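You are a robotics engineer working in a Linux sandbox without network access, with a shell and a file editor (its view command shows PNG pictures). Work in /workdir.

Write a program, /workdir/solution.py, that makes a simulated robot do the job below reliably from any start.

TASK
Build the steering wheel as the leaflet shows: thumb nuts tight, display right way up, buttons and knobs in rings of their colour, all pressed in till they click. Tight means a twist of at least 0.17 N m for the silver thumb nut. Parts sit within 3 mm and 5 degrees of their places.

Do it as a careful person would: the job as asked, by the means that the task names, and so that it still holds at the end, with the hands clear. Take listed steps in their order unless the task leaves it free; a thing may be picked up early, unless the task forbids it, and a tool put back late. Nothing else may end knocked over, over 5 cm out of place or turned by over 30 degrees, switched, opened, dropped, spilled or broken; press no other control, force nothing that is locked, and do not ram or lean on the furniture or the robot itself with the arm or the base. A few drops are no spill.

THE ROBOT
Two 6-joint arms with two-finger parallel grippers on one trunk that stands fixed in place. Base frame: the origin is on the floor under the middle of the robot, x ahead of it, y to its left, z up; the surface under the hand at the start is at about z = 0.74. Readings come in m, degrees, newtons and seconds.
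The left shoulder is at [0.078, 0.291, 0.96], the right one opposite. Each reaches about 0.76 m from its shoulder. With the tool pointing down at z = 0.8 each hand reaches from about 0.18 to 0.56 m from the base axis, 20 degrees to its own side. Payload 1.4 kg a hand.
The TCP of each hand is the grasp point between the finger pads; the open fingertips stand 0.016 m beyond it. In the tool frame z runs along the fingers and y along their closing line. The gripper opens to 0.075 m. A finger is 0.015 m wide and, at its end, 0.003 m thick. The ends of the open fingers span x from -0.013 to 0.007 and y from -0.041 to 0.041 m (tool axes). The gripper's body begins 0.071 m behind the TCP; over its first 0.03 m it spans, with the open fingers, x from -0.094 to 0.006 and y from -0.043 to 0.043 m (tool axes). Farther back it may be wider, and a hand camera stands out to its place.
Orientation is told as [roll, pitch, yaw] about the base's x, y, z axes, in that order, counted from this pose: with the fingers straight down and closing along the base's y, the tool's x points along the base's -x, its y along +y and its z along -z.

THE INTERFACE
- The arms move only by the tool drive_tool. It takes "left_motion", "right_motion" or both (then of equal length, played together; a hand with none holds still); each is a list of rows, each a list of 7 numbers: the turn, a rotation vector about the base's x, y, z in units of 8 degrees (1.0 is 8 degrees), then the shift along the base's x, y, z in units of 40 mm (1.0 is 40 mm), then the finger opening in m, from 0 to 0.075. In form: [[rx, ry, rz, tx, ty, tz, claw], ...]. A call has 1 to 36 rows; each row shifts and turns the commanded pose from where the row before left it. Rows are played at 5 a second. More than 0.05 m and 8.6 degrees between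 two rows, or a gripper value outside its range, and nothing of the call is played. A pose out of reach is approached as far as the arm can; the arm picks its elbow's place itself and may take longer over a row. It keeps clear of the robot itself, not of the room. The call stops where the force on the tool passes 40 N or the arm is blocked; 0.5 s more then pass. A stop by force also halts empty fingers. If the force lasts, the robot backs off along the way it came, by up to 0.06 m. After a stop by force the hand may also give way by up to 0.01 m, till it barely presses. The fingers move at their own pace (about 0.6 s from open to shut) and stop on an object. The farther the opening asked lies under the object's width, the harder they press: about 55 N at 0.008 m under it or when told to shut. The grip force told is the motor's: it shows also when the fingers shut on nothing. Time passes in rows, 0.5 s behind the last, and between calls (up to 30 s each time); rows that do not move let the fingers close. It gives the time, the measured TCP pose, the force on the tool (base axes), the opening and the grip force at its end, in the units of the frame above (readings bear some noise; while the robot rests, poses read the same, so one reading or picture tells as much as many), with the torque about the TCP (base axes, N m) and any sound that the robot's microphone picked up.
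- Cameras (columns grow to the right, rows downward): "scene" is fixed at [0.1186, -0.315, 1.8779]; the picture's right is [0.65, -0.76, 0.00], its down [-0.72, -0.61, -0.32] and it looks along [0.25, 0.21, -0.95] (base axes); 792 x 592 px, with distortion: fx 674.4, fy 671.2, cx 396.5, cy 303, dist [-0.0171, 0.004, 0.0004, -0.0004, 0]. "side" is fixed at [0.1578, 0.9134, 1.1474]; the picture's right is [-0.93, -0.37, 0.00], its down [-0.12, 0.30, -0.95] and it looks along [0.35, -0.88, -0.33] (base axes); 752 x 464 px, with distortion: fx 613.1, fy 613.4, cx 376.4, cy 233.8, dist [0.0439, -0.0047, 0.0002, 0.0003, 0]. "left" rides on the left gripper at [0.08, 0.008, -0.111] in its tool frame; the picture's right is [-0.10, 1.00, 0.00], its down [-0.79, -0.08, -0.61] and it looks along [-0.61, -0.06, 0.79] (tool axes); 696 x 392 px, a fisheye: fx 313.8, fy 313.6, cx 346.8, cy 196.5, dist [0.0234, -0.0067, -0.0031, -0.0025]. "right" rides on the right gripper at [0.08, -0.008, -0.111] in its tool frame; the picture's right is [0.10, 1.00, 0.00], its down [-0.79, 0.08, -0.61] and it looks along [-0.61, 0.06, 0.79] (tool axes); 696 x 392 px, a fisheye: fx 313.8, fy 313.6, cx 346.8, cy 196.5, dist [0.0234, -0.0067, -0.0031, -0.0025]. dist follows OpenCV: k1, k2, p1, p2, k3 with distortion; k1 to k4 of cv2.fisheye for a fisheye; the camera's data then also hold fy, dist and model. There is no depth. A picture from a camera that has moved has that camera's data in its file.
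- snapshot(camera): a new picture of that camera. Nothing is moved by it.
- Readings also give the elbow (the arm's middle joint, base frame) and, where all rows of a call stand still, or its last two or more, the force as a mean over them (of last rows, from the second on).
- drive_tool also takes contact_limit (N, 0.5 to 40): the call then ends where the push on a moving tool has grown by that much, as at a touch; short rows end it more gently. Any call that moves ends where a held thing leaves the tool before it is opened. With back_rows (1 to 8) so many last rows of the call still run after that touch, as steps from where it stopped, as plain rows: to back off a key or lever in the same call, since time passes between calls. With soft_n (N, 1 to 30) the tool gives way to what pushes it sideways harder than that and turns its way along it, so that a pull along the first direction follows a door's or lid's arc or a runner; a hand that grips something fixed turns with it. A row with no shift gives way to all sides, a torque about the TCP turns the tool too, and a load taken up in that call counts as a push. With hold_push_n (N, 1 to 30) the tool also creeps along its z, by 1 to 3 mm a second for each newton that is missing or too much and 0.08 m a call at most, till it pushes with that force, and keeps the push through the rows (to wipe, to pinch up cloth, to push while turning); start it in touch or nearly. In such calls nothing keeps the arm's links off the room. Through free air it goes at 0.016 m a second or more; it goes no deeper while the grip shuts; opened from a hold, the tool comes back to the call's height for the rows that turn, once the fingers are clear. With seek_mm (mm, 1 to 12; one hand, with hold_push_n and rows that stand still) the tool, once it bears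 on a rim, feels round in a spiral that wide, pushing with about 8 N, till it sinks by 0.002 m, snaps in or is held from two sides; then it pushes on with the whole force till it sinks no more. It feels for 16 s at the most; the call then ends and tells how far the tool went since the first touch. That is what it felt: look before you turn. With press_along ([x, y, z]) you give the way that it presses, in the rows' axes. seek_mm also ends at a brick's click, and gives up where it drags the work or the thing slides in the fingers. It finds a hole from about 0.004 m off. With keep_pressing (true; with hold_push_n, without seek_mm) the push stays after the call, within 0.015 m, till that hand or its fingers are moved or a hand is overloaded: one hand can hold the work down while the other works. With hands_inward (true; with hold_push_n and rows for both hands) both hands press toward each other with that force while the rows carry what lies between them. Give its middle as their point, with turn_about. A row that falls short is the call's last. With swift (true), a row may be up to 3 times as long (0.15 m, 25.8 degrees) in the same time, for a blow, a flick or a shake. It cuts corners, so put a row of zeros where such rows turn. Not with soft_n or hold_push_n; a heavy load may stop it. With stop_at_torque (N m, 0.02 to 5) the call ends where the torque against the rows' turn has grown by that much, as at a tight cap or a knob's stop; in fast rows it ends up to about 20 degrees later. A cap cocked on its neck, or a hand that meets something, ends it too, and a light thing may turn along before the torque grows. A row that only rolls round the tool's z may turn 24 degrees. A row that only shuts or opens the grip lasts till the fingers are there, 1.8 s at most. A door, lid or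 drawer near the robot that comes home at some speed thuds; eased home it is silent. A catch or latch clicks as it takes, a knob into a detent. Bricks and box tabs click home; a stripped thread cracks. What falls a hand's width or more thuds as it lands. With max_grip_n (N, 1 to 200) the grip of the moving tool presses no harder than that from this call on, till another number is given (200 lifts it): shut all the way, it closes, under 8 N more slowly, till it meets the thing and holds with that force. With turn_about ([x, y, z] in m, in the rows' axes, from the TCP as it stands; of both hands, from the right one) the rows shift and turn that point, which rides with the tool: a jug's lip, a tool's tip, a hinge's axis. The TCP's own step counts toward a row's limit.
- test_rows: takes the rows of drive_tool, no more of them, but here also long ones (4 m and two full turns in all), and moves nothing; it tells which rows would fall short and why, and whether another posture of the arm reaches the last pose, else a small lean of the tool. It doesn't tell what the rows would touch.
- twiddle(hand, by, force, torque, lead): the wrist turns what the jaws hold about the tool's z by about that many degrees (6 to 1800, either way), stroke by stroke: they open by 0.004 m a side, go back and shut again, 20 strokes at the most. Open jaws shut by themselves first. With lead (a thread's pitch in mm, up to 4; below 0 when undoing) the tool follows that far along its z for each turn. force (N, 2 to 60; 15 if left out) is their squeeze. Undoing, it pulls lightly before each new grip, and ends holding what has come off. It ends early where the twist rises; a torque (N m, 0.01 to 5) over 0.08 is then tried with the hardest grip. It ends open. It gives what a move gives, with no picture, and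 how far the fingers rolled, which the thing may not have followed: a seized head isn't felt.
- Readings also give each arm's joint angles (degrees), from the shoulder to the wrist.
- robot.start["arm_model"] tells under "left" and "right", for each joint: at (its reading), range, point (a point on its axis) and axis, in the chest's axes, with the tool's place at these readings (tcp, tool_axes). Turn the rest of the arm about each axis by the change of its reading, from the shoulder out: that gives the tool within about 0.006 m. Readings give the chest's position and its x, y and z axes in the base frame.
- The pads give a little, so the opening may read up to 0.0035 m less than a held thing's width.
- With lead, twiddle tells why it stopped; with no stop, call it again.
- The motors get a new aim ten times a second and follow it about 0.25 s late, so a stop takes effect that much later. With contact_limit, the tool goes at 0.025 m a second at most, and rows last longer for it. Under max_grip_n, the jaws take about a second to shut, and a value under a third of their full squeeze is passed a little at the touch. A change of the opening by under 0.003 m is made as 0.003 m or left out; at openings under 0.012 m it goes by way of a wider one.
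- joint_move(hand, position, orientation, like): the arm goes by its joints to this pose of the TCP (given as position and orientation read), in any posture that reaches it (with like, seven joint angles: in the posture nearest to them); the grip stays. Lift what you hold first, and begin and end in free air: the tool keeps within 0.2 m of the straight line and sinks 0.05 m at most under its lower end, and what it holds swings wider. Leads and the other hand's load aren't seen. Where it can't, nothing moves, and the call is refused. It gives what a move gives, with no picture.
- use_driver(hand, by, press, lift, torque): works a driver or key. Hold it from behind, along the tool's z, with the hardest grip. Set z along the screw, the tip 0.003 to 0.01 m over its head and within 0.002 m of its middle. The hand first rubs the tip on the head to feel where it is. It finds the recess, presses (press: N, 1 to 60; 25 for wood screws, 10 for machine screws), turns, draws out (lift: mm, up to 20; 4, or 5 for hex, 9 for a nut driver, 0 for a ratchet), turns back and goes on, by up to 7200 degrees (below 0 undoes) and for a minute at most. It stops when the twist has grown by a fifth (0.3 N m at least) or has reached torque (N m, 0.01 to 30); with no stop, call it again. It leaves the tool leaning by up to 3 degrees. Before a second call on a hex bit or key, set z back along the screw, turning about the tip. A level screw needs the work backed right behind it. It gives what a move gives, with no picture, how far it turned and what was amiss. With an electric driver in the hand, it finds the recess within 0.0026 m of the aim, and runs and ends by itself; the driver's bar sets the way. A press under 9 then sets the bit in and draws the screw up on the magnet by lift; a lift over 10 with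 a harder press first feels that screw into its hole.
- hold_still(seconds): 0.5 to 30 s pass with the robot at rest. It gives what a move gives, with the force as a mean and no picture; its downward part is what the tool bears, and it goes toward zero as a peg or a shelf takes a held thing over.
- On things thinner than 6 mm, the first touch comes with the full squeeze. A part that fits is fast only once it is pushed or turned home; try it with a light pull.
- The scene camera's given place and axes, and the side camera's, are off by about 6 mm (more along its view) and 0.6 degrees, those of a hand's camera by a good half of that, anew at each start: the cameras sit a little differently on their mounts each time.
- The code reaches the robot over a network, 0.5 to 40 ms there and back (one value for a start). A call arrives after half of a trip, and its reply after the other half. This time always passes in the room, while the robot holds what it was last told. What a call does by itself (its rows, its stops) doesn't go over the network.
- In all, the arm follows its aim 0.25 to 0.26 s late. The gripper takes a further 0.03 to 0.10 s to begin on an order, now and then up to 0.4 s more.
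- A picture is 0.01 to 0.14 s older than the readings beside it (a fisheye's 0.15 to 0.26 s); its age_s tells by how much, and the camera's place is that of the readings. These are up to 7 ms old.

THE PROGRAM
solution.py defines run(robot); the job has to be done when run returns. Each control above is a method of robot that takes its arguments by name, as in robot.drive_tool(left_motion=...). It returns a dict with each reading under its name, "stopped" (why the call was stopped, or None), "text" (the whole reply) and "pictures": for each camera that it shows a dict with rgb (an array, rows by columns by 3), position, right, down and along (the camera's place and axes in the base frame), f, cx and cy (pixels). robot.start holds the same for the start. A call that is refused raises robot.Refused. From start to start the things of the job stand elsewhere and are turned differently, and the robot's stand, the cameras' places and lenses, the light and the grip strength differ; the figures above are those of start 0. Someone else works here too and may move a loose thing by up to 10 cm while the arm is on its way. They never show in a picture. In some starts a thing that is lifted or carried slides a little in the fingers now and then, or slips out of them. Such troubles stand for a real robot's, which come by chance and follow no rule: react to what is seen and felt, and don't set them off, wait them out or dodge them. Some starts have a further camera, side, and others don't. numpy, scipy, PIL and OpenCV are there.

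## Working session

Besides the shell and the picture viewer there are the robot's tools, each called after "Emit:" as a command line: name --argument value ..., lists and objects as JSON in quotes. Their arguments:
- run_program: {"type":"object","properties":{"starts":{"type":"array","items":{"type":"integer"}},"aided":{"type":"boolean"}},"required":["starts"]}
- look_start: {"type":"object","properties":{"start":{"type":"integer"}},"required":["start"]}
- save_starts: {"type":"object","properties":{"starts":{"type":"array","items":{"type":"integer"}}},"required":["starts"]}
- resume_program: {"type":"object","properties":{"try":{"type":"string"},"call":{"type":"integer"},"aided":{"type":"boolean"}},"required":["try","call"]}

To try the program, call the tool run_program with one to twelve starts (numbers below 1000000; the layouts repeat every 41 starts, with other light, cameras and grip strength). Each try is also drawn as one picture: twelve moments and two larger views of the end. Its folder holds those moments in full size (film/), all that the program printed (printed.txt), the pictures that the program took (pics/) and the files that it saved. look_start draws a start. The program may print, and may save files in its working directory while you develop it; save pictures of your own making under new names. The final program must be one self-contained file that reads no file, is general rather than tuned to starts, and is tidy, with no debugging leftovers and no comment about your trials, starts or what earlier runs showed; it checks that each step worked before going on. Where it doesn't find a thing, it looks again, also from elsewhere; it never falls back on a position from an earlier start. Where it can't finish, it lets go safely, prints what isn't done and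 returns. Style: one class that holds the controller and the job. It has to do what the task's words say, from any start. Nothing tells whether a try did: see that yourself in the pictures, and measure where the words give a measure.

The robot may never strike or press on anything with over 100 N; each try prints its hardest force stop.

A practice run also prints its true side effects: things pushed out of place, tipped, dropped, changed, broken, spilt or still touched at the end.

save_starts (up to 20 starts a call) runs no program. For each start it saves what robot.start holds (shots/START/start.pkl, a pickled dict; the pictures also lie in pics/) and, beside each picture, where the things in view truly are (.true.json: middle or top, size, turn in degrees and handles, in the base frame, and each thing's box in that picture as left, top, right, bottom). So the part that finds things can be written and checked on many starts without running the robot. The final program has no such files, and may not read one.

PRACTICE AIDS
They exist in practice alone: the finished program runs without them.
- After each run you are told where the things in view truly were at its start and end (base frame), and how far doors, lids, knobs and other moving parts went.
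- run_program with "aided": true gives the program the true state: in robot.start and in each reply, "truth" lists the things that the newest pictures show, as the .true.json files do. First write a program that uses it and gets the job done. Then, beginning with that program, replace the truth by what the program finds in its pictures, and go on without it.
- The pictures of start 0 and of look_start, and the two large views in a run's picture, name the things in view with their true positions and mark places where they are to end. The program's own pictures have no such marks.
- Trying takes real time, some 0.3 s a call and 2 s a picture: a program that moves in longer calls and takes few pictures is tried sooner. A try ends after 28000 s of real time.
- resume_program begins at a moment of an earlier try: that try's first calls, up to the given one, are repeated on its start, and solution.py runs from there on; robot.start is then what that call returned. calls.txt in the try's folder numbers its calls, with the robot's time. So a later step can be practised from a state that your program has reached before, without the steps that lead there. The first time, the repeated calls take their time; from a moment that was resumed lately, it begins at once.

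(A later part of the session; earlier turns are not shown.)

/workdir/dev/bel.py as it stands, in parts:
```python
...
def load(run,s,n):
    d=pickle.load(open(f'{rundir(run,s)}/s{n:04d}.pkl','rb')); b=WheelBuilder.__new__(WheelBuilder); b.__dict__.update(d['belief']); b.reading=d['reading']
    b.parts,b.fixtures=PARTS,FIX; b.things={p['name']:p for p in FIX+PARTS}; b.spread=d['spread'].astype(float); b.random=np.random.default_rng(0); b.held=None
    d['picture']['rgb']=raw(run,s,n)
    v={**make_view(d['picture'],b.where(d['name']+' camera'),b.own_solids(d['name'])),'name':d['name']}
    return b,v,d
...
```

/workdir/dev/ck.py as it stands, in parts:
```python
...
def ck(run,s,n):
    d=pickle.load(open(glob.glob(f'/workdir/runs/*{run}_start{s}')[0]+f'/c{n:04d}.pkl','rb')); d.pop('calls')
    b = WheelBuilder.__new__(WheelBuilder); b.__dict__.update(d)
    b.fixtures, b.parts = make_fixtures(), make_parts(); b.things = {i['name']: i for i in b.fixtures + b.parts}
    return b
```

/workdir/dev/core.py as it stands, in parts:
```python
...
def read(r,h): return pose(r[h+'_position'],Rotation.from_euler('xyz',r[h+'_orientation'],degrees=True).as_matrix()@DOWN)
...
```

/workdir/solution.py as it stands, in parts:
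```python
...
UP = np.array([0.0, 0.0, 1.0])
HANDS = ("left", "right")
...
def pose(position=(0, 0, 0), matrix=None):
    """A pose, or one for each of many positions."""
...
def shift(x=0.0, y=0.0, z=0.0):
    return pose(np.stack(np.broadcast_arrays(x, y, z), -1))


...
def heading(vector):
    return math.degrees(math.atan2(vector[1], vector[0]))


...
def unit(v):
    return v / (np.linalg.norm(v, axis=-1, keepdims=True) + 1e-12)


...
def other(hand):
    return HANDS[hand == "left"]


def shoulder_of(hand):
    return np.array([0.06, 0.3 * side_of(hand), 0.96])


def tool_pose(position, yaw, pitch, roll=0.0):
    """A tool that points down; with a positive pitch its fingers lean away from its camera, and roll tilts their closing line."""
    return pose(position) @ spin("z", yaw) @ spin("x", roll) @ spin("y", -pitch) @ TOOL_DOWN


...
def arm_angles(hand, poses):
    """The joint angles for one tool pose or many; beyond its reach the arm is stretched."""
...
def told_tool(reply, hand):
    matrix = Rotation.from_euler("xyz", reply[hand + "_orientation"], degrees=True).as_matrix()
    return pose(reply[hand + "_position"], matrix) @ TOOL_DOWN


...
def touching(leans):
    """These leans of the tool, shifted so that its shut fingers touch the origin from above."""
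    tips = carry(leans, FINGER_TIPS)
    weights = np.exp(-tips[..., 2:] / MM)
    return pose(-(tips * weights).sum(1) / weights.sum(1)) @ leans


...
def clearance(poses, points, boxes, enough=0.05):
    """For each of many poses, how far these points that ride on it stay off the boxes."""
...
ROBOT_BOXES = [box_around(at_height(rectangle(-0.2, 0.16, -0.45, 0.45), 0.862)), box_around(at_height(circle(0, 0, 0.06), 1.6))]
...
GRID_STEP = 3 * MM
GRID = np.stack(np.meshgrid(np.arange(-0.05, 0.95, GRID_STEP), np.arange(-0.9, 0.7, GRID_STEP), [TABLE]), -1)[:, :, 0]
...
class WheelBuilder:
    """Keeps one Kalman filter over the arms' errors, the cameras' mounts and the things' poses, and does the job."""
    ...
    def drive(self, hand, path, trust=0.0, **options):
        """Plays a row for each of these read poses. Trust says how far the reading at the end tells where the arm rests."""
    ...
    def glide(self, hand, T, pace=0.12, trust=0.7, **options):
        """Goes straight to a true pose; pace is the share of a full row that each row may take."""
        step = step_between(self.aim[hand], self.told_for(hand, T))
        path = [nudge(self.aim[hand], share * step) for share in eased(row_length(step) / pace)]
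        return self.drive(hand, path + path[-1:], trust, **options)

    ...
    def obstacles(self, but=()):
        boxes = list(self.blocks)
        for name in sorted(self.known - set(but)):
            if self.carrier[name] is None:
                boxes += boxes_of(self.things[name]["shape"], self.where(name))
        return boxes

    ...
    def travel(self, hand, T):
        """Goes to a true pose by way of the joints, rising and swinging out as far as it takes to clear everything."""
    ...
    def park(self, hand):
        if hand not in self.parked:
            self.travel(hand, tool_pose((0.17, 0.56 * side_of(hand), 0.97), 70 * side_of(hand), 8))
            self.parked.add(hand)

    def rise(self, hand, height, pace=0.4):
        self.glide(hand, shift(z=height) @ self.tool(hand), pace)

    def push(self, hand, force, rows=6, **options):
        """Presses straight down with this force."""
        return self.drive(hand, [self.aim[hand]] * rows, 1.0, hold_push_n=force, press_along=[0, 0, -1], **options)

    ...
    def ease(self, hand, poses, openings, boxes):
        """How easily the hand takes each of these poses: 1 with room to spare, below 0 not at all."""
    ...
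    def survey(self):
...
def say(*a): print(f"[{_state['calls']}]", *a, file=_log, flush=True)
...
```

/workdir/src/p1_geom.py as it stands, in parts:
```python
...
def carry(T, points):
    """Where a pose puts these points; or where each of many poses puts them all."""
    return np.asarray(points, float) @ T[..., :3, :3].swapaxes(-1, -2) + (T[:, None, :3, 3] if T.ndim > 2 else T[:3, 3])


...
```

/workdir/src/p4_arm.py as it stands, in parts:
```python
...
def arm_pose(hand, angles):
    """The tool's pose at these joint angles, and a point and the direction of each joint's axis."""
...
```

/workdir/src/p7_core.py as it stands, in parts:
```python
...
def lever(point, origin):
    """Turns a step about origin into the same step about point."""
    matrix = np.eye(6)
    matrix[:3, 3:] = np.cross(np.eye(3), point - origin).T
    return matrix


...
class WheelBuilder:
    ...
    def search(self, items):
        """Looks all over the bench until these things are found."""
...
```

```bash
cd /workdir && cat src/p2_prims.py && cat dev/hook.py && cat dev/ed.py && cat dev/L && cat dev/smoke.py && cat dev/ck.py && ls dev runs | head -100
```

```text
# ---------------------------------------------------------------- shapes (given in mm)

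def circle(x, y, radius, count=20):
    angles = np.arange(count) * 2 * math.pi / count
    return np.stack([x + radius * np.cos(angles), y + radius * np.sin(angles)], 1)


def rounded(corners, radius, count=16):
    """The outline around circles at these corners, anticlockwise."""
    points = np.concatenate([circle(x, y, radius, count) for x, y in corners])
    return points[ConvexHull(points).vertices]


def rectangle(x0, x1, y0, y1):
    return np.array([(x0, y0), (x1, y0), (x1, y1), (x0, y1)], float)


def mirrored(right_half):
    half = np.array(right_half, float)
    return np.concatenate([half, half[::-1] * (-1, 1)])


def at_height(outline, z):
    return np.column_stack([outline, np.full(len(outline), z)])


def mark(outline, z, contrast, spacing=0.012):
    """A level edge that shows all round. Contrast weighs the logarithms of red, green and blue:
    the sum is about 1 or more higher inside the outline than outside."""
    return {"kind": "mark", "points": at_height(outline, z) * MM, "contrast": contrast, "spacing": spacing}


def wall(outline, z0, z1, contrast, spacing=0.02):
    """The silhouette of a flat piece of any outline."""
    return {**mark(outline, z1, contrast, spacing), "kind": "wall", "depth": (z1 - z0) * MM}


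def solid(points, contrast=None, spacing=0.012):
    """A convex body: it hides what is behind it, and with a contrast its silhouette is an edge."""
    points = np.asarray(points, float) * MM
    planes = np.unique(ConvexHull(points).equations.round(9), axis=0)
    return {"kind": "solid", "points": points, "planes": planes, "contrast": contrast, "spacing": spacing}


def prism(outline, z0, z1, contrast=None, spacing=0.012):
    return solid(np.concatenate([at_height(outline, z0), at_height(outline, z1)]), contrast, spacing)


def moved_planes(T, planes):
    normals = planes[:, :3] @ T[:3, :3].T
    return np.column_stack([normals, planes[:, 3] - normals @ T[:3, 3]])


def moved_shape(T, shape):
    return [{**feature, "points": carry(T, feature["points"]),
             **({"planes": moved_planes(T, feature["planes"])} if "planes" in feature else {})} for feature in shape]


def screens_of(shape, T):
    return [moved_planes(T, feature["planes"]) for feature in shape if feature["kind"] == "solid"]


def halo(outline, z, gap):
    """Points all round an outline, a gap outside it; several gaps take turns."""
    points, directions = along_loop(at_height(outline, z), cv2.arcLength(outline.astype(np.float32), True) / 60)
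    return (points + np.resize(gap, (len(points), 1)) * np.cross(directions, UP)) * MM


def patch(outline, z, colour, weight=1.0, inset=2.0, without=()):
    """Points that show a colour: they fill a level outline, but for the outlines to do without."""
    def depth(polygon, point):
        return cv2.pointPolygonTest(polygon.astype(np.float32), point, True)

    step = math.sqrt(cv2.contourArea(outline.astype(np.float32)) / 50)
    xs, ys = (np.arange(low + (high - low) % step / 2, high, step) for low, high in zip(outline.min(0), outline.max(0)))
    points = [(x, y) for x, y in [*itertools.product(xs, ys), *halo(outline, z, -inset)[::2, :2] / MM]
              if depth(outline, (x, y)) > 0.9 * inset and all(depth(gap, (x, y)) < -inset for gap in without)]
    return at_height(np.array(points), z) * MM, colour, weight


def ball(radius, z):
    """Points spread evenly over a sphere."""
    heights, angles = np.linspace(-0.97, 0.97, 40), 2.4 * np.arange(40)
    rings = np.sqrt(1 - heights ** 2)
    return (radius * np.stack([rings * np.cos(angles), rings * np.sin(angles), heights], 1) + z * UP) * MM
# ---- practice hooks
import pickle, time as _time, traceback
np.set_printoptions(precision=1, suppress=True, linewidth=220)
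U6 = np.array([1e3, 1e3, 1e3, 57.3, 57.3, 57.3])
_W = WheelBuilder
_state = dict(calls=0, truth=None, time=0.0, fails={})
_log = open('log.txt', 'w')
STATE, MAXFAIL, STOP_AFTER, PICS = None, 4, None, True
def say(*a): print(f"[{_state['calls']}]", *a, file=_log, flush=True)
NAMES = {'paddle bar': ('shift paddle bar', (0, -.4, 2)), 'spacer': ('wheel spacer', (0, -8, 7)), 'wheel plate': ('steering wheel plate', (0, 11, 2)), 'clamp plate': ('clamp plate', (0, -8, 4)), 'display': ('dash display', (0, 0, 4))}
for _c in BUTTONS: NAMES[_c + ' button'] = (_c + ' push button', (0, 0, .5))
for _c in KNOBS: NAMES[_c + ' knob'] = (_c + ' rotary knob', (0, 0, 3))
for _i in range(3): NAMES[f'thumb nut {_i + 1}'] = ('silver thumb nut', (0, 0, 6.3))
def show(T): return np.r_[T[:3, 3] * 1e3, heading(T[:3, 0]), math.degrees(math.acos(min(T[2, 2], 1)))]
def showtool(T): return np.r_[T[:3, 3] * 1e3, wrap(heading(T[:3, 1]) - 90), math.degrees(math.atan2(-T[2, 0], -T[2, 2])), math.degrees(math.asin(T[2, 1]))]
def true_of(b, name, T=None):
    if name not in NAMES or not _state['truth'] or name not in b.value: return ''
    T = b.where(name) if T is None else T
    n, c = NAMES[name]; P = carry(T, np.array(c) * MM); L = [t for t in _state['truth'] if t['name'] == n]
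    if not L: return ''
    t = min(L, key=lambda t: np.linalg.norm(P - t['centre']))
    return f"| true {(np.array(t['centre']) * 1e3).round().astype(int)} y{t['yaw']:.0f} t{t['tilt']} bel-true {(P - t['centre']) * 1e3} y{heading(T[:3, 0]):.0f} t{show(T)[4]:.0f}"
def _short(s):
    for a, c in (('the force on the tool changed by as much as was asked', 'TOUCH'), ("; the commanded pose now lies on the row's line, as far along as the tool got", ''), ('; the commanded pose is now the measured one', ''), ('stopped in ', ''), (' (right hand)', ''), (' (left hand)', '')): s = s.replace(a, c)
    return s
class _Spy:
    def __init__(s, robot): s._r = robot; s.start = robot.start; s.Refused = robot.Refused; _state['truth'] = robot.start.get('truth')
    def __getattr__(s, name):
        f = getattr(s._r, name)
        def call(**kw):
            try: r = f(**kw)
            finally: _state['calls'] += 1
            if r.get('truth'): _state['truth'] = r['truth']
            _state['time'] = r.get('time', _state['time'])
            extra = {k.replace('the left tool ', '').replace('the right tool ', '')[:24]: v for k, v in r.items() if 'joints allow' not in k and k not in ('taken', 'stops so far', 'text', 'pictures', 'truth', 'stopped', 'time', 'chest position', 'chest axes') and not k.startswith(('left_', 'right_', 'left joints', 'right joints', 'taken', 'stopped in'))}
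            if name == 'drive_tool':
                h = 'left' if 'left_motion' in kw else 'right'; o = {k: v for k, v in kw.items() if 'motion' not in k and k != 'press_along'}
                say(f"    d {h[0]} n{len(kw[h + '_motion'])} t{r['time']:.0f}", o or '', 'F', np.array(r.get(h + '_mean force', r[h + '_contact_force'])), 'tz', r[h + '_torque'][2], 'w%.1f g%.0f' % (r[h + '_grip_width'] * 1e3, r[h + '_gripper_force']), 'HEARD ' + str(extra.pop('heard')) if 'heard' in extra else '', _short(r.get('stopped') or ''), extra or '')
            return r
        return call
_init = _W.__init__
def _init2(self, robot): _init(self, _Spy(robot))
_W.__init__ = _init2
_KEYS = ('value', 'carrier', 'slot', 'angles', 'opening', 'told_mount', 'known', 'seated', 'blocks', 'false_places')
_snap = _W.snap
def _snap2(self, camera):
    v = _snap(self, camera); v['n'] = _state['calls']
    if PICS:
        v['draw'] = cv2.resize((255 * (v['picture']['rgb'] / 255.) ** .75).astype(np.uint8), None, fx=2, fy=2, interpolation=cv2.INTER_CUBIC)
        cv2.imwrite(f"o{v['n']:04d}.jpg", v['draw'][:, :, ::-1], [cv2.IMWRITE_JPEG_QUALITY, 80])
        pickle.dump(dict(picture={k: x for k, x in v['picture'].items() if k != 'rgb'}, name=camera, belief={k: getattr(self, k) for k in _KEYS}, spread=self.spread.astype(np.float32),
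                     reading={k: x for k, x in self.reading.items() if k not in ('pictures', 'text', 'truth')}, truth=_state['truth']), open(f"s{v['n']:04d}.pkl", 'wb'))
    return v
_W.snap = _snap2
def _dots(b, view, name, shape, T, good):
    if not PICS: return
    view['camera'] = b.where(view['name'] + ' camera')
    t = edge_table(view, shape or b.things[name]['shape'], T, b.screens(view, name), 3)
    if t is not None:
        ok = (t['weights'] * np.exp(-.5 * (t['offsets'] / .8) ** 2)).sum(1) > .2
        for p, o in zip(t['pixels'], ok): cv2.circle(view['draw'], tuple(np.round(((p + .5) * 2 - .5) * 8).astype(int)), 7, ((0, 255, 0) if good else (255, 255, 0)) if o else (255, 0, 255), -1, cv2.LINE_AA, 3)
        cv2.imwrite(f"o{view['n']:04d}.jpg", view['draw'][:, :, ::-1], [cv2.IMWRITE_JPEG_QUALITY, 80])
_observe = _W.observe
def _observe2(self, view, name, *a, **k):
    box, used = [], []; m, ac = self.measure, self.accept
    self.measure = lambda *a, **k: box.append(m(*a, **k)) or box[-1]
    self.accept = lambda f: (used.append(f), ac(f))
    try: good = _observe(self, view, name, *a, **k)
    finally: del self.measure, self.accept
    f = used[-1] if used else box[0]
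    _dots(self, view, name, k.get('shape'), self.where(name), good)
    held = self.held and self.held['part']['name'] == name
    say(f"   see {view['name'][0]} {name} {'ok' if good else 'NO'}{' WIDE' if f is not box[0] else ''}", '/'.join('%.2f' % x['merit'] for x in box), f"n{f['count']}", f['step'] * U6, 'sd', np.sqrt(np.diag(f['doubt'])) * U6, true_of(self, name))
    return good
_W.observe = _observe2
_note = _W.note
def _note2(self, view, s):
    _note(self, view, s); n = s['item']['name']; _dots(self, view, n, None, self.where(n), True)
    say(f"   spot {view['name'][0]} {n} {s['score']:.2f} p{s['paint']:.2f} e{s['share']:.2f} r{s['rest']}", show(self.where(n)).round().astype(int), true_of(self, n))
_W.note = _note2
def _trace(fn, text=None, after=None):
    f = getattr(_W, fn)
    def g(self, *a, **k):
        if text: say(' ', fn, text(self, *a, **k))
        try: r = f(self, *a, **k)
        except Trouble as e:
            if not hasattr(e, 'said'): e.said = 1; say('TROUBLE in', fn, e)
            raise
        if after: say(' ', fn, '->', after(self, r, *a, **k))
        return r
    setattr(_W, fn, g)
_trace('plan', after=lambda b, w, p, *a, **k: w and f"{w['hand']} cost {w['cost']:.2f} tool {showtool(b.resting(p) @ w['poses']).round().astype(int)} rel pitch {math.degrees(math.acos(-w['poses'][2, 2])):.0f} w{w['widths'] * 1e3:.1f} " + ('seat' if w['straight'] else 'relay' if 'lying' in w else 'ROUGH %.0f %.0f' % tuple(np.degrees(np.arcsin(w['poses'][[0, 2], 1])))))
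_trace('plan_load', after=lambda b, w, a: f"sq{b.held.get('square')} w{b.held['width'] * 1e3:.1f} " + ('seat' if w is None else f"place {show(w).round().astype(int)} tool {showtool(b.load_at(w)).round().astype(int)}"))
_trace('plan_drag', after=lambda b, r, p: f"{r[0]} tool {showtool(r[1]).round().astype(int)} move {r[2] * 1e3} from {show(b.resting(p)).round().astype(int)} to {show(r[3]).round().astype(int)}")
_trace('search', lambda b, items: [i['name'] for i in items][:4], lambda b, r, items: ['missing'] + [i['name'] for i in items if i['name'] not in b.known])
_trace('height_over_seat', after=lambda b, r: '%.1f' % (r * 1e3))
_trace('look_at_work', after=lambda b, r, h: (step_between(b.seat_of(b.held['part']), b.where(b.held['part']['name']))[:3] * 1e3, 'tilt %.1f' % show(b.where(b.held['part']['name']))[4]))
_trace('seen_at_seat', after=lambda b, r, h, p: (None if r is None else r * U6, true_of(b, p['name'], b.seat_of(p))))
_trace('plan_strokes', after=lambda b, r, p: (r[0], 'pitch %.0f' % showtool(r[1])[4], round(r[2]), round(r[3])))
for _fn in ('pick', 'locate', 'confirm', 'advance', 'approach', 'inspect', 'insert', 'seat', 'tighten', 'travel', 'drive'): _trace(_fn)
for _fn in ('recover', 'lay_down', 'release', 'press_home', 'drag', 'distrust'):
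    if hasattr(_W, _fn): _trace(_fn, lambda *a, **k: '')
_work = _W.work_on
def _work2(self, part, aside=False):
    n = part['name']
    if n in self.done: return True
    if STOP_AFTER and STOP_AFTER in self.done: raise Trouble('enough')
    if _state['fails'].get(n, 0) >= MAXFAIL:
        if part['kind'] == 'plate': raise Trouble('gave up on ' + n)
        say('GIVE UP', n); print('GIVE UP', n); self.done.append(n); return True
    d = {k: v for k, v in self.__dict__.items() if k not in ('robot', 'parts', 'fixtures', 'things') and not callable(v)}
    d['reading'] = {k: v for k, v in self.reading.items() if k not in ('pictures', 'truth')}; d['calls'] = _state['calls']
    if not self.held: pickle.dump(d, open(f"c{_state['calls']:04d}.pkl", 'wb'))
    say('====', n, 'aside' * aside, 't%.0f' % _state['time'])
    ok = _work(self, part, aside)
    if not ok: _state['fails'][n] = _state['fails'].get(n, 0) + 1
    return ok
_W.work_on = _work2
_hemmed = _W.is_hemmed_in
_W.is_hemmed_in = lambda self, part: not self.seated and _hemmed(self, part)
def restore(robot):
    import base64, zlib
    d = pickle.loads(zlib.decompress(base64.b64decode(STATE))); _state['calls'] = d.pop('calls')
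    b = WheelBuilder.__new__(WheelBuilder); b.__dict__.update(d); b.robot = _Spy(robot)
    b.fixtures, b.parts = make_fixtures(), make_parts(); b.things = {i['name']: i for i in b.fixtures + b.parts}; b.survey = lambda: None
    return b
def run(robot):
    try: (restore(robot) if STATE else WheelBuilder(robot)).run()
    except Exception: say(traceback.format_exc()); raise
    say('END t%.0f' % _state['time'])
def sub(f,a,b,cnt=1):
    f='/workdir/'+f; s=open(f).read(); assert a in s,(f,a[:60]); open(f,'w').write(s.replace(a,b,cnt))
def between(f,a,b,new):
    f='/workdir/'+f; s=open(f).read(); i=s.index(a); j=s.index(b,i+1) if b else len(s); open(f,'w').write(s[:i]+new+s[j:])
P1,P2,P3,P4,P5,P6,P7,P8,P9=['src/'+n+'.py' for n in 'p1_geom p2_prims p3_vision p4_arm p5_parts p6_find p7_core p8_job p9_steps'.split()]
HOOK='dev/hook.py'
#!/bin/bash
# L run start from to [width]: lines of a log
awk -v a=$3 -v b=$4 '{n=substr($1,2,length($1)-2)+0} n>=a && n<=b' /workdir/runs/*$1_start$2/log.txt | sed 's/  */ /g; s/\[ /[/g; s/ \]/]/g; s/np.float64//g; s/array//g' | cut -c1-${5:-190}
"""runs the job against a perfect stand-in robot without pictures"""
import sys,os,pickle,glob,json,time
os.makedirs('/tmp/smoke',exist_ok=True); os.chdir('/tmp/smoke')
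exec(compile(''.join(open(f).read() for f in sorted(glob.glob('/workdir/src/p*.py')))+'\n'+open('/workdir/dev/hook.py').read(),'src','exec'))
PICS=False
def truth(s):
    seen={}
    for f in sorted(glob.glob(f'/workdir/shots/{s}/pics/*.true.json')):
        d=json.load(open(f))
        for t in (d if isinstance(d,list) else d['things']): seen[(t['name'],tuple(t['centre']))]=t
    return list(seen.values())
class Fake:
    class Refused(Exception): pass
    def __init__(s,st): s.start=st; s.T={h:told_tool(st,h) for h in HANDS}; s.w={h:.075 for h in HANDS}; s.t=0; s.b=None; s.n=0; s.worst=9
    def drive_tool(s,**k):
        h='left' if 'left_motion' in k else 'right'; m=3 if k.get('swift') else 1; r={'stopped':None}
        assert 1<=len(k[h+'_motion'])<=36
        for row in k[h+'_motion']:
            row=np.array(row); assert np.linalg.norm(row[:3])*8<8.6*m and np.linalg.norm(row[3:6])*.04<.05*m and 0<=row[6]<=.075,row
            s.T[h]=nudge(s.T[h],np.r_[row[3:6]*.04,np.radians(row[:3]*8)]); s.w[h]=row[6]; s.t+=.2
            if joint_room(arm_angles(h,s.T[h]))<-1: say('BEYOND',np.degrees(arm_angles(h,s.T[h])))
        s.t+=.5
        if k.get('hold_push_n',0)>=18: r['heard']='snap'
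        for g in HANDS:
            r[g+'_position']=s.T[g][:3,3]; r[g+'_orientation']=Rotation.from_matrix((s.T[g]@TOOL_DOWN)[:3,:3]).as_euler('xyz',degrees=True)
            r[g+'_grip_width']=s.w[g] if s.w[g]>0 else s.want; r[g+'_gripper_force']=24; r[g+'_contact_force']=[0,0,0]; r[g+'_torque']=[0,0,.5*(0<s.w[g]<.016)]
        r['time']=s.t; return r
def world(s,yaw0=180):
    st=pickle.load(open(f'/workdir/shots/{s}/start.pkl','rb')); f=Fake(st); f.want=.02; b=WheelBuilder(f); out,b.bare=pickle.load(open(f'/workdir/dev/worlds/world{s}.pkl','rb')); L=truth(s)
    if 'jig' not in out:
        J={0:(.487,-.043),8:(.44,-.11),12:(.49,-.05),20:(.44,-.14),21:(.44,-.04),24:(.44,.0),33:(.49,-.1),37:(.44,-.1),34:(.49,0)}[s]; out['jig']=shift(*J,TABLE)@spin('z',-90)
    for n,d in (('rack',shift(0,-.198)),('tray',shift(.31,.01)),('leaflet',shift(0,.195)@b.fixtures[3]['rests'][0])): out.setdefault(n,out['jig']@d)
    for p in b.parts:
        n=p['name']
        if n not in NAMES: continue
        t=[t for t in L if t['name']==NAMES[n][0]][int(n[-1])-1 if 'nut' in n else 0]
        if t['tilt']>30: out[n]=pose(t['centre'])@spin('z',t['yaw']+yaw0)@spin('y',t['tilt'])@shift(z=-.0005)
        else: out[n]=pose(t['centre'])@spin('z',t['yaw'])@pose(-np.array(NAMES[n][1])*MM)
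    b.known=set(out)
    for n,P in out.items(): b.believe(n,P,spread_of(1,1,1,1,1,1))
    b.snap=lambda c:{'name':c}; b.observe=lambda *a,**k:True; b.measure=lambda *a,**k:{'merit':1.0}
    b.inspect=lambda h,p:b.look_at(h,b.centre(p)); b.search=lambda items:None
    b.seen_at_seat=lambda *a:np.zeros(6); b.height_over_seat=lambda:0.0
    pick=b.pick
    def pick2(p,w):
        f.want=(w['widths'] if 'lying' in w else p['holds']['widths'][0] if not is_round(p) or abs(w['poses'][2,1])<.6 else w['widths'])-.001; pick(p,w)
    b.pick=pick2
    return b
if __name__=='__main__':
    for s in sys.argv[1:]:
        _log=open(f'log{s}.txt','w'); _state['fails']={}; t=time.time(); b=world(int(s)); b.run(); print(s,'robot time %.0f'%b.reading['time'],'calls',_state['calls'],'cpu %.0f'%(time.time()-t),flush=True)
import sys, glob, pickle, re, numpy as np
exec(''.join(open(f).read() for f in sorted(glob.glob('/workdir/src/p*.py'))))
np.set_printoptions(precision=2,suppress=True,linewidth=200)
def showtool(T): return np.r_[T[:3, 3] * 1e3, wrap(heading(T[:3, 1]) - 90), math.degrees(math.atan2(-T[2, 0], -T[2, 2])), math.degrees(math.asin(T[2, 1]))].round()
def show(T): return np.r_[T[:3, 3] * 1e3, heading(T[:3, 0]), math.degrees(math.acos(min(T[2, 2], 1)))].round()
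def ck(run,s,n):
    d=pickle.load(open(glob.glob(f'/workdir/runs/*{run}_start{s}')[0]+f'/c{n:04d}.pkl','rb')); d.pop('calls')
    b = WheelBuilder.__new__(WheelBuilder); b.__dict__.update(d)
    b.fixtures, b.parts = make_fixtures(), make_parts(); b.things = {i['name']: i for i in b.fixtures + b.parts}
    return b
dev:
L
M
__pycache__
aid.py
aid2.py
bel.py
cal.pkl
cal1.py
cal2.py
cam.py
ck.py
core.py
d1.py
d2.py
d3.py
e1.py
e2.py
e3.py
e4.py
e5.py
e6.py
e7.py
e8.py
e9.py
ed.py
ex.py
g1.py
g2.py
g3.py
g4.py
g5.py
g6.py
g7.py
g8.py
gripviews.pkl
hook.py
j1.py
j3.py
jig.pkl
jig3.pkl
jigs.pkl
kin.py
kin0.py
lb.py
lf.py
lg.py
lj.py
lj2.py
lj3.py
ls.py
lw.py
lw2.py
m2.py
mont.py
p1.py
p2.py
p3.py
p4.py
p5.py
p6.py
p7.py
p8.py
q1.py
q2.py
r1.py
s2.py
sc.py
sc2.py
sc3.py
sheet.py
smoke.py
st.py
t1.py
t2.py
t3.py
t4.py
t5.py
tab.py
wheel.pkl
worlds
z1.py

runs:
002_start1
005_start0
006_start0
007_start0
008_start0
008_start17
009_start0
010_start0
011_start0
012_start0
013_start0
014_start0
015_start0
016_start0
017_start1
017_start13
```

```bash
cd /workdir && cp -r src src_021 && cat build.py && cat > dev/x1.py <<'EOF'
def run(robot):
    b = WheelBuilder(robot); b.survey(); out = []
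    pts = GRID[::4, ::4].reshape(-1, 3); boxes = b.obstacles() + ROBOT_BOXES
    room = cv2.distanceTransform(b.bare.astype(np.uint8), cv2.DIST_L2, 5)[::4, ::4].ravel() * GRID_STEP
    room = np.minimum(room, clearance(pose(pts), np.zeros((1, 3)), boxes, 0.2)); pts = pts[room > 0.04]
    for pitch, reach in ((0, .34), (20, .44), (36, .52), (46, .57)):
        best = None
        for hand in HANDS:
            d = np.linalg.norm((pts - shoulder_of(hand))[:, :2], axis=1)
            for p, e in zip(pts, abs(d - reach)):
                if e < 0.04 and (best is None or e < best[0]):
                    T = pose(p) @ touching(tool_pose((0, 0, 0), np.array([heading(p - shoulder_of(hand))]), np.array([pitch])))[0]
                    if b.ease(hand, (shift(z=.004) @ T)[None], 0.0, boxes)[0] > 0.4: best = e, hand, T
        if best is None: say('none', pitch); continue
        _, hand, T = best; b.park(other(hand)); b.opening[hand] = 0.0
        o = unit((T[:3, 3] - shoulder_of(hand)) * (1, 1, 0))
        b.travel(hand, shift(z=.03) @ T)
        for a in (0, 15, 30, 45):
            b.glide(hand, shift(z=.012) @ T); r0 = b.push(hand, 3, 8); t0 = told_tool(r0, hand)
            dirn = -UP * math.cos(math.radians(a)) - o * math.sin(math.radians(a))
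            def note(tag, r):
                F = np.array(r.get(hand + '_mean force', r[hand + '_contact_force'])); dx = told_tool(r, hand)[:3, 3] - t0[:3, 3]
                say('X', pitch, a, tag, 'F out %.1f up %.1f' % (F @ o, F[2]), 'dx out %.1f up %.1f' % (dx @ o * 1e3, dx[2] * 1e3), 'q', np.degrees(arm_angles(hand, told_tool(r, hand))))
                out.append(dict(pitch=pitch, a=a, tag=tag, hand=hand, r={k: v for k, v in r.items() if k not in ('pictures', 'truth')}, dirn=dirn))
            note('touch', r0); A = b.aim[hand]
            for k in (1, 2, 3):
                note('step%d' % k, b.drive(hand, [pose(dirn * .007 * k) @ A] * 3))
            b.drive(hand, [shift(z=.008) @ A] * 3)
            b.glide(hand, shift(z=.012) @ T); t0 = told_tool(b.push(hand, 3, 8), hand)
            note('push25', b.drive(hand, [b.aim[hand]] * 6, 1.0, hold_push_n=25, press_along=dirn.tolist()))
            note('still', b.drive(hand, [b.aim[hand]] * 2, 1.0))
            b.rise(hand, .02)
        b.rise(hand, .03)
    pickle.dump(out, open('x1.pkl', 'wb'))
EOF
python build.py dev/x1.py PICS=False && tail -5 solution.py
```

```text
import sys,glob,base64,zlib
"""build.py [dev script ... @state.pkl]: joins the sources; with a script, adds the practice hooks and that script"""
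s=''.join(open(f).read() for f in sorted(glob.glob('/workdir/src/p*.py')))
for f in sys.argv[1:]:
    if f==sys.argv[1]: s+='\n\n'+open('/workdir/dev/hook.py').read()
    if f.startswith('@'): s+='\n\nSTATE = '+repr(base64.b64encode(zlib.compress(open(f[1:],'rb').read())))+'\n'
    elif '=' in f: s+='\n'+f+'\n'
    elif f!='-': s+='\n\n'+open(f).read()
open('/workdir/solution.py','w').write(s)
            b.rise(hand, .02)
        b.rise(hand, .03)
    pickle.dump(out, open('x1.pkl', 'wb'))

PICS=False
```

Emit:
run_program --starts '[0]' --aided true

```text
start 0: the program ran to its end; ended at 234 s after 143 calls; force stops 6, the hardest at 48 N; side effects: none; picture: runs/022_start0/film.png
truly, at the start (base frame, m): shift paddle bar middle [0.327, 0.292, 0.764], turned -74.0 degrees; wheel spacer middle [0.337, -0.379, 0.747], turned -5.0 degrees; steering wheel plate middle [0.522, 0.268, 0.764], turned -104.0 degrees; clamp plate middle [0.229, -0.356, 0.744], turned -53.0 degrees; silver thumb nut middle [0.353, 0.045, 0.746], turned 146.0 degrees; silver thumb nut middle [0.361, -0.024, 0.746], turned -61.0 degrees; silver thumb nut middle [0.375, -0.159, 0.746], turned -78.0 degrees; red push button middle [0.213, -0.041, 0.749], turned 163.0 degrees; yellow push button middle [0.338, 0.093, 0.749], turned -95.0 degrees; white push button middle [0.343, -0.082, 0.749], turned -3.0 degrees; green push button middle [0.252, -0.003, 0.749], turned 5.0 degrees; orange push button middle [0.35, -0.272, 0.749], turned 16.0 degrees; blue push button middle [0.288, -0.021, 0.758], turned -90.0 degrees; purple rotary knob middle [0.46, -0.385, 0.755], turned -90.0 degrees; gold rotary knob middle [0.536, -0.503, 0.751], turned -2.0 degrees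; dash display middle [0.527, -0.415, 0.756], turned -90.0 degrees
truly, at the end (base frame, m): shift paddle bar middle [0.327, 0.292, 0.764], turned -74.0 degrees; wheel spacer middle [0.337, -0.379, 0.747], turned -5.0 degrees; steering wheel plate middle [0.522, 0.268, 0.764], turned -104.0 degrees; clamp plate middle [0.229, -0.356, 0.744], turned -53.0 degrees; silver thumb nut middle [0.353, 0.045, 0.746], turned 146.0 degrees; silver thumb nut middle [0.361, -0.024, 0.746], turned -61.0 degrees; silver thumb nut middle [0.375, -0.159, 0.746], turned -78.0 degrees; red push button middle [0.213, -0.041, 0.749], turned 163.0 degrees; yellow push button middle [0.338, 0.093, 0.749], turned -95.0 degrees; white push button middle [0.343, -0.082, 0.749], turned -3.0 degrees; green push button middle [0.252, -0.003, 0.749], turned 5.0 degrees; orange push button middle [0.35, -0.272, 0.749], turned 16.0 degrees; blue push button middle [0.288, -0.021, 0.758], turned -90.0 degrees; purple rotary knob middle [0.46, -0.385, 0.755], turned -90.0 degrees; gold rotary knob middle [0.536, -0.503, 0.751], turned -2.0 degrees; dash display middle [0.527, -0.415, 0.756], turned -90.0 degrees
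```

```bash
cd /workdir && grep -a ' X \|none' runs/022_start0/log.txt | sed 's/  */ /g' | awk '$5!="step1" && $5!="step2"' | cut -c1-110
```

```text
[6] X 0 0 touch F out -0.6 up 0.9 dx out 0.0 up 0.0 q [10.1 39.8 13.6 36.4 0.1 -0.3]
[9] X 0 0 step3 F out 0.6 up 30.3 dx out -5.0 up -10.5 q [10.1 41.7 13.6 36.1 0.2 -0.3]
[13] X 0 0 push25 F out 0.5 up 19.9 dx out -2.1 up -6.3 q [10.1 41.3 13.6 36. 0.2 -0.2]
[14] X 0 0 still F out 1.5 up 26.2 dx out -2.1 up -6.3 q [10.1 41.3 13.6 36. 0.2 -0.2]
[17] X 0 15 touch F out 0.0 up 0.2 dx out 0.0 up 0.0 q [10.1 40.1 13.9 35.8 0.1 -0.2]
[20] X 0 15 step3 F out 3.8 up 31.3 dx out -5.8 up -8.9 q [10.2 41.1 14.8 34.7 0. 0. ]
[24] X 0 15 push25 F out 1.9 up 19.5 dx out -4.6 up -7.0 q [10.2 41.1 14. 35.6 0. 0.6]
[25] X 0 15 still F out 2.2 up 26.3 dx out -4.6 up -7.0 q [10.2 41.1 14. 35.6 0. 0.6]
[28] X 0 30 touch F out 0.2 up 0.2 dx out 0.0 up 0.0 q [10.2 39.8 14.2 35.8 -0.1 0.4]
[31] X 0 30 step3 F out 3.9 up 29.9 dx out -7.8 up -8.0 q [10.2 39.6 16.9 33.2 -0.1 0.4]
[35] X 0 30 push25 F out 2.8 up 20.6 dx out -8.3 up -7.7 q [10.1 39.9 16.2 33.7 -0.1 0.3]
[36] X 0 30 still F out 4.0 up 29.7 dx out -8.3 up -7.7 q [10.1 39.9 16.2 33.7 -0.1 0.3]
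[39] X 0 45 touch F out -0.5 up 0.6 dx out 0.0 up 0.0 q [10.3 39.9 14. 36.2 -0.1 -0.1]
[42] X 0 45 step3 F out 4.0 up 25.4 dx out -9.3 up -7.0 q [10.2 38.8 18. 32.5 -0.1 -0.1]
[46] X 0 45 push25 F out 3.1 up 19.8 dx out -10.9 up -9.6 q [10.1 38.7 19.1 31. 0. -0.1]
[47] X 0 45 still F out 4.3 up 30.0 dx out -11.0 up -9.6 q [10. 38.6 19.2 30.9 0. -0.2]
[49] none 20
[53] X 36 0 touch F out -2.5 up 5.9 dx out 0.0 up 0.0 q [64.1 46.4 5.3 2.5 0.4 -0.1]
[56] X 36 0 step3 F out -17.1 up 32.9 dx out -3.1 up -9.2 q [64.2 47.5 5.4 2.1 0.3 0. ]
[60] X 36 0 push25 F out -12.5 up 22.5 dx out -1.2 up -4.4 q [64.3 46.9 5.4 1.9 0.2 -0. ]
[61] X 36 0 still F out -16.2 up 30.1 dx out -1.2 up -4.4 q [64.3 46.9 5.4 1.9 0.2 -0. ]
[64] X 36 15 touch F out -4.1 up 5.8 dx out 0.0 up 0.0 q [64.3 46.4 5.4 2.1 -0.2 -0. ]
[67] X 36 15 step3 F out -14.9 up 30.8 dx out -2.6 up -6.5 q [64.3 46.7 6.9 0.1 -0.2 0.1]
[71] X 36 15 push25 F out -11.1 up 24.3 dx out -3.0 up -6.8 q [64.2 46.8 7.1 -0.3 -0.2 -0.1]
[72] X 36 15 still F out -16.7 up 31.6 dx out -3.0 up -6.8 q [64.2 46.8 7.1 -0.3 -0.2 -0.1]
[75] X 36 30 touch F out -3.6 up 5.8 dx out 0.0 up 0.0 q [64.3 46.1 5.7 2.2 -0. -0.1]
[78] X 36 30 step3 F out -7.5 up 20.9 dx out -2.1 up -3.8 q [64.2 45.6 9. -2.4 -0.1 -0. ]
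[82] X 36 30 push25 F out -9.6 up 23.3 dx out -4.5 up -8.4 q [64.2 45.8 9.9 -3.1 -0.1 -0. ]
[83] X 36 30 still F out -14.8 up 31.6 dx out -4.7 up -8.7 q [64.2 45.9 10. -3.1 -0.1 -0. ]
[86] X 36 45 touch F out -3.0 up 4.4 dx out 0.0 up 0.0 q [64.3 45.9 5.8 3.9 -0. -0.1]
[89] X 36 45 step3 F out -6.1 up 20.9 dx out -2.4 up -2.3 q [64.2 44.7 10.4 -2.5 0. -0.1]
[93] X 36 45 push25 F out -2.4 up 11.9 dx out -4.3 up -4.2 q [64.1 44.2 13.5 -7.9 -0. 0. ]
[94] X 36 45 still F out -7.6 up 18.7 dx out -4.2 up -4.1 q [64.1 44.2 13.3 -7.6 -0. 0. ]
[100] X 46 0 touch F out -4.3 up 5.6 dx out 0.0 up 0.0 q [-68.1 52.5 1.8 -9.9 -0.1 -0.3]
[103] X 46 0 step3 F out -25.4 up 33.6 dx out 0.0 up 0.8 q [-68.1 52.4 1.7 -9.6 -0.1 -0.4]
[107] X 46 0 push25 F out -16.7 up 20.4 dx out 0.1 up 0.5 q [-67.9 52. 2.4 -9.4 -0.2 -0.3]
[108] X 46 0 still F out -6.7 up 8.4 dx out 0.1 up 0.8 q [-67.9 51.9 2.4 -9.4 -0.2 -0.3]
[111] X 46 15 touch F out -5.5 up 5.9 dx out 0.0 up 0.0 q [-67.9 52.2 2. -9.4 -0.2 -0.3]
[114] X 46 15 step3 F out -7.3 up 10.6 dx out -0.4 up -0.6 q [-67.9 52.1 3. -11. -0.2 -0.3]
[118] X 46 15 push25 F out -10.9 up 16.9 dx out -0.6 up -1.0 q [-67.9 51.8 3.4 -11.3 -0.1 -0.4]
[119] X 46 15 still F out 0.6 up 3.0 dx out -0.6 up 0.0 q [-67.9 51.6 3.8 -12. -0.2 -0.3]
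[122] X 46 30 touch F out -5.3 up 5.7 dx out 0.0 up 0.0 q [-67.9 52. 2.3 -9.2 -0.1 -0.3]
[125] X 46 30 step3 F out -21.4 up 30.3 dx out -2.0 up -3.6 q [-68. 51.8 5.1 -13.7 -0. -0.4]
[129] X 46 30 push25 F out -14.3 up 21.0 dx out -1.0 up -0.7 q [-67.9 51.9 6.2 -17.4 0. -0.3]
[130] X 46 30 still F out -6.9 up 7.2 dx out -0.9 up -0.3 q [-68. 51.8 6.1 -17.3 0. -0.3]
[133] X 46 45 touch F out -5.3 up 5.8 dx out 0.0 up 0.0 q [-68. 52.3 2. -9.4 0.2 -0.3]
[136] X 46 45 step3 F out -11.0 up 19.4 dx out -2.3 up -2.0 q [-68.1 51.6 6.7 -16.8 0.3 -0.3]
[140] X 46 45 push25 F out -7.5 up 14.5 dx out -3.6 up -3.6 q [-68. 51.9 9.9 -24. 0.2 -0.3]
[141] X 46 45 still F out -9.5 up 18.0 dx out -3.6 up -3.7 q [-68. 51.9 10. -24.3 0.2 -0.3]
```

```bash
cd /workdir && dev/L 022 0 100 108 200 | grep ' d ' ; cat > dev/x1f.py <<'EOF'
exec(open('dev/ck.py').read())
D=pickle.load(open('runs/022_start0/x1.pkl','rb'))
def jac(h,q):
    T,ax=arm_pose(h,q); return T,np.array([np.r_[np.cross(a,T[:3,3]-o),a] for o,a in ax]).T
rows=[]
for d in D:
    h,r=d['hand'],d['r']; T=told_tool(r,h); q=arm_angles(h,T); _,J=jac(h,q)
    W=np.r_[r[h+'_contact_force'],r[h+'_torque']]; tau=J.T@W
    if d['tag']=='touch': q0,T0,tau0=q,T,tau; continue
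    if not d['tag'].startswith('step') or r['stopped']: continue
    k=int(d['tag'][4]); qc=arm_angles(h,pose(d['dirn']*.007*k)@T0)
    rows.append((q-qc,tau-tau0,q-q0,jac(h,q)[1],T,d))
A=np.array([r[0] for r in rows]); B=np.array([r[1] for r in rows])
for j in range(1,4): k=(A[:,j]@B[:,j])/(A[:,j]@A[:,j]); print('joint',j+1,'kp',k,'res',np.std(B[:,j]-k*A[:,j]),'range',B[:,j].min(),B[:,j].max())
M=[];y=[]
for e,tau,dq,J,T,d in rows:
    Jt=(lever(carry(T,(0,0,.015)),T[:3,3])@J)[:3]
    M.append(-Jt[:,1:4]*tau[1:4]); y.append(Jt@dq)
M=np.concatenate(M);y=np.concatenate(y); c=np.linalg.lstsq(M,y,rcond=None)[0]; print('flex 1/k',c,1/c,'res mm',np.std(y-M@c)*1e3,np.std(y)*1e3)
for (e,tau,dq,J,T,d),res in zip(rows,(y-M@c).reshape(-1,3)): 
    if d['tag']!='step2': print(d['pitch'],d['a'],d['tag'],np.degrees(e[1:4]),tau[1:4],res*1e3)
EOF
python dev/x1f.py
```

```text
[100] d l n8 t174 {'hold_push_n': 3} F [-1.6 4. 5.6] tz -0.01 w0.0 g42 
[101] d l n3 t175 F [-7. 16.8 21.3] tz 0.02 w0.0 g42 
[102] d l n3 t176 F [-9.4 22.6 31.] tz 0.04 w0.0 g0 row 3: the force on the tool passed its limit at 45 N (the readings are from after the stop) 
[103] d l n3 t177 F [-9.3 23.6 33.6] tz 0.01 w0.0 g0 row 3: the force on the tool passed its limit at 48 N (the readings are from after the stop) 
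[104] d l n3 t178 F [0.4 -1.8 -1.2] tz -0.03 w0.0 g0 
[105] d l n4 t180 F [0.6 -1.7 -1.5] tz 0.01 w0.0 g0 
[106] d l n8 t182 {'hold_push_n': 3} F [-1.3 3.8 5.6] tz 0.05 w0.0 g0 
[107] d l n6 t183 {'hold_push_n': 25} F [-6.3 15.5 20.4] tz 0.02 w0.0 g0 row 4: the force on the tool passed its limit at 43 N (the readings are from after the stop) 
[108] d l n2 t184 F [-2.9 6.1 8.4] tz 0.04 w0.0 g0 
joint 2 kp 403.40884675853255 res 1.6425480261430558 range -11.172103201092815 -1.8613065666709505
joint 3 kp 279.09561291428344 res 1.033794543846575 range -5.911745111030802 0.19806200202874047
joint 4 kp 13.79047685909677 res 0.3547274194994771 range -1.2265394328816595 0.9787819028740367
flex 1/k [ 0.    0.   -0.01] [1033.52  606.47 -189.22] res mm 1.781476721834738 2.6273737411652824
0 0 step1 [-0.04 -0.15  0.49] [-1.86 -0.96  0.19] [ 0.37 -0.09 -5.24]
0 0 step3 [-1.15 -0.61  3.26] [-9.52 -4.66  0.98] [ 0.95  0.79 -6.73]
0 15 step1 [-0.12 -0.64  0.97] [-4.07 -2.59 -0.02] [ 1.52  1.15 -1.81]
0 15 step3 [-1.06 -1.27  3.22] [-10.22  -5.91   0.42] [ 0.67  0.53 -4.45]
0 30 step1 [-0.07 -0.39  0.66] [-2.5  -1.52  0.04] [-1.67 -0.32 -3.05]
0 30 step3 [-1.19 -0.92  2.02] [-9.74 -5.7   0.36] [-1.36 -0.25 -3.64]
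0 45 step1 [ 0.2  -0.38  0.48] [-3.46 -2.45 -0.28] [-2.91 -1.15 -2.95]
0 45 step3 [-0.93 -0.88  1.01] [-8.5  -4.96  0.34] [-3.37 -1.27 -3.15]
36 0 step1 [-0.76 -0.15  1.11] [-2.73  0.2   0.78] [-0.13  0.8  -0.04]
36 0 step3 [-1.88 -0.13  2.81] [-11.17  -2.19   0.95] [ 0.45  1.48 -2.23]
36 15 step1 [-0.61 -0.33  0.84] [-3.53 -1.62 -0.3 ] [0.1  0.65 1.09]
36 15 step3 [-1.63 -0.69  2.02] [-10.09  -2.44   0.45] [0.92 1.25 0.04]
36 30 step1 [-0.41 -0.28  0.1 ] [-2.45 -1.02 -0.16] [-0.05  0.54  0.54]
36 30 step3 [-1.37 -0.52 -0.01] [-8.65 -2.89 -0.29] [1.5  0.73 2.29]
36 45 step1 [-0.23 -0.44 -0.13] [-2.79 -1.88 -0.71] [ 1.25 -0.28  1.53]
36 45 step3 [-0.85 -0.52 -1.53] [-6.92 -2.88 -0.66] [0.3  0.01 3.05]
46 0 step1 [-0.79  0.    0.89] [-4.57 -0.79  0.07] [ 1.35 -0.79  1.23]
46 15 step1 [-0.52 -0.38  0.9 ] [-3.18 -1.17 -0.34] [-0.12 -0.43  0.18]
46 30 step1 [-0.35 -0.36  0.22] [-2.25 -1.01 -0.36] [-0.21 -0.21  0.39]
46 30 step3 [-1.19 -0.65  0.04] [-8.96 -2.65 -0.83] [-0.49 -0.99  2.57]
46 45 step1 [-0.11 -0.59  0.01] [-2.93 -2.01 -0.93] [-0.47 -0.36  1.61]
46 45 step3 [-0.52 -0.24 -2.64] [-3.49 -2.16 -1.23] [-0.96  1.42  1.45]
```

```bash
cd /workdir && cat > dev/ins.py <<'EOF'
import sys,glob,re,collections
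R=collections.defaultdict(list)
for d in sorted(glob.glob(f'runs/*{sys.argv[1]}_start*')):
    s=d.split('start')[1]; name=None; seq=[]; pitch=None
    def flush():
        global seq
        if seq: R[name.split()[-1] if 'nut' not in name else 'nut'].append(f"{s}:p{pitch} "+' '.join(seq))
        seq=[]
    for l in open(d+'/log.txt',errors='ignore'):
        if '====' in l: flush(); name=re.search(r'==== (.*?) +(aside )?t\d',l).group(1)
        m=re.search(r'rel pitch (\d+)',l)
        if m: pitch=m.group(1)
        if 'seek_mm' in l: seq.append('S')
        m=re.search(r'height_over_seat -> (\S+)',l)
        if m: seq.append('%.0f'%float(m.group(1)))
        if 'HEARD' in l and 'snap' in l: seq.append('!')
        if 'TROUBLE' in l and seq: seq.append('T')
    flush()
for k,v in R.items():
    if k in sys.argv[2:]:
        easy=[x for x in v if 'S' not in x and 'T' not in x]
        print(k,len(v),'easy',len(easy),collections.Counter(int(re.search(r'p(\d+)',x).group(1))//10*10 for x in easy)); print('  ',' | '.join(x for x in v if x not in easy))
EOF
python dev/ins.py 021 button knob nut display grip bar spacer plate
```

```text
bar 17 easy 9 Counter({10: 5, 20: 3, 0: 1})
   42:p8 40 S 6 42 S 39 46 S 12 T T | 42:p8 39 S 49 41 S 41 46 S 11 T | 43:p20 4 S 6 45 S 47 43 S 15 T T | 43:p20 40 S 5 42 S 6 17 S 6 T T | 43:p20 4 S 6 42 S 46 24 S 7 T T | 49:p4 24 S 16 29 S -11 T | 54:p12 43 S 7 43 S 6 43 S 6 T T | 68:p8 25 S 7 -0
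spacer 9 easy 5 Counter({10: 4, 20: 1})
   43:p32 5 S 0 | 54:p12 37 S -1 | 67:p36 33 S 0 | 81:p24 6 S -0
plate 16 easy 13 Counter({20: 5, 10: 3, 0: 2, 30: 2, 40: 1})
   41:p8 19 S 4 -0 | 44:p0 21 S -1 | 67:p36 17 S 1
nut 26 easy 3 Counter({10: 3})
   41:p16 9 S 8 | 41:p12 16 S 15 9 S 8 | 43:p36 11 S 7 | 43:p32 17 S 14 8 | 43:p28 16 S 9 -3 | 44:p16 8 T | 44:p16 11 S 6 | 44:p8 15 S 15 9 | 50:p12 12 S 7 | 50:p24 12 S 7 | 50:p16 12 S 7 | 67:p32 16 S 8 | 67:p28 17 S 12 15 S 8 | 67:p24 12 S 12 16 S 15 1 T | 67:p24 17 S 15 14 S 9 16 S 16 T | 67:p24 15 S 15 16 S 11 14 S 15 T | 67:p24 15 S 15 8 | 68:p16 14 S 14 8 | 68:p20 15 S 6 T | 81:p32 14 S 2 T | 81:p24 16 S 12 15 S 12 17 S 13 T | 81:p28 13 S 3 | 81:p24 15 S 14 14 S 12 10 S 7
button 46 easy 12 Counter({60: 6, 50: 4, 20: 1, 70: 1})
   41:p66 13 S 3 ! | 41:p12 12 S 12 10 S 2 ! | 41:p62 12 S -0 ! | 41:p66 14 S 5 T | 43:p58 13 S -8 T | 43:p36 10 S -1 ! | 43:p58 11 S -1 T | 43:p66 13 S ! | 43:p58 2 T | 43:p66 14 S 4 T | 44:p66 14 S 6 14 S 6 T T | 44:p58 11 S -6 ! | 44:p62 13 S ! | 44:p46 28 S 25 T T T T | 44:p62 12 S -10 ! | 44:p62 11 S -1 T ! | 50:p70 0 T | 50:p36 9 S -2 T | 67:p70 51 S 34 T | 67:p70 17 S 11 T | 67:p70 13 S 9 T | 67:p66 16 S 12 T | 67:p70 2 T | 67:p70 45 S 27 T | 68:p62 13 S -2 ! | 81:p58 14 S 13 16 S 15 T | 81:p66 11 S -6 T | 81:p44 8 S 0 T | 81:p66 14 S -2 ! | 81:p70 4 T | 81:p62 13 S -3 T | 81:p62 12 S 8 13 S 8 12 S 8 T | 81:p62 ! T | 81:p66 13 S 0 T
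knob 12 easy 6 Counter({10: 4, 0: 1, 20: 1})
   43:p36 9 S 8 6 S -2 ! | 43:p24 11 S 2 ! | 44:p8 10 S 9 16 S 15 11 S 7 T | 44:p8 9 S 9 10 S 10 8 S 7 T | 44:p8 8 S 7 10 S 10 4 ! | 81:p24 13 S 9 6 S 2 !
display 4 easy 2 Counter({20: 1, 30: 1})
   43:p50 6 T | 44:p12 6 S 6 6 S 7 8 S -0 !
grip 8 easy 5 Counter({0: 2, 20: 2, 10: 1})
   41:p32 9 S 2 ! | 44:p20 8 S 8 7 S 0 ! | 44:p20 8 S 0 !
```

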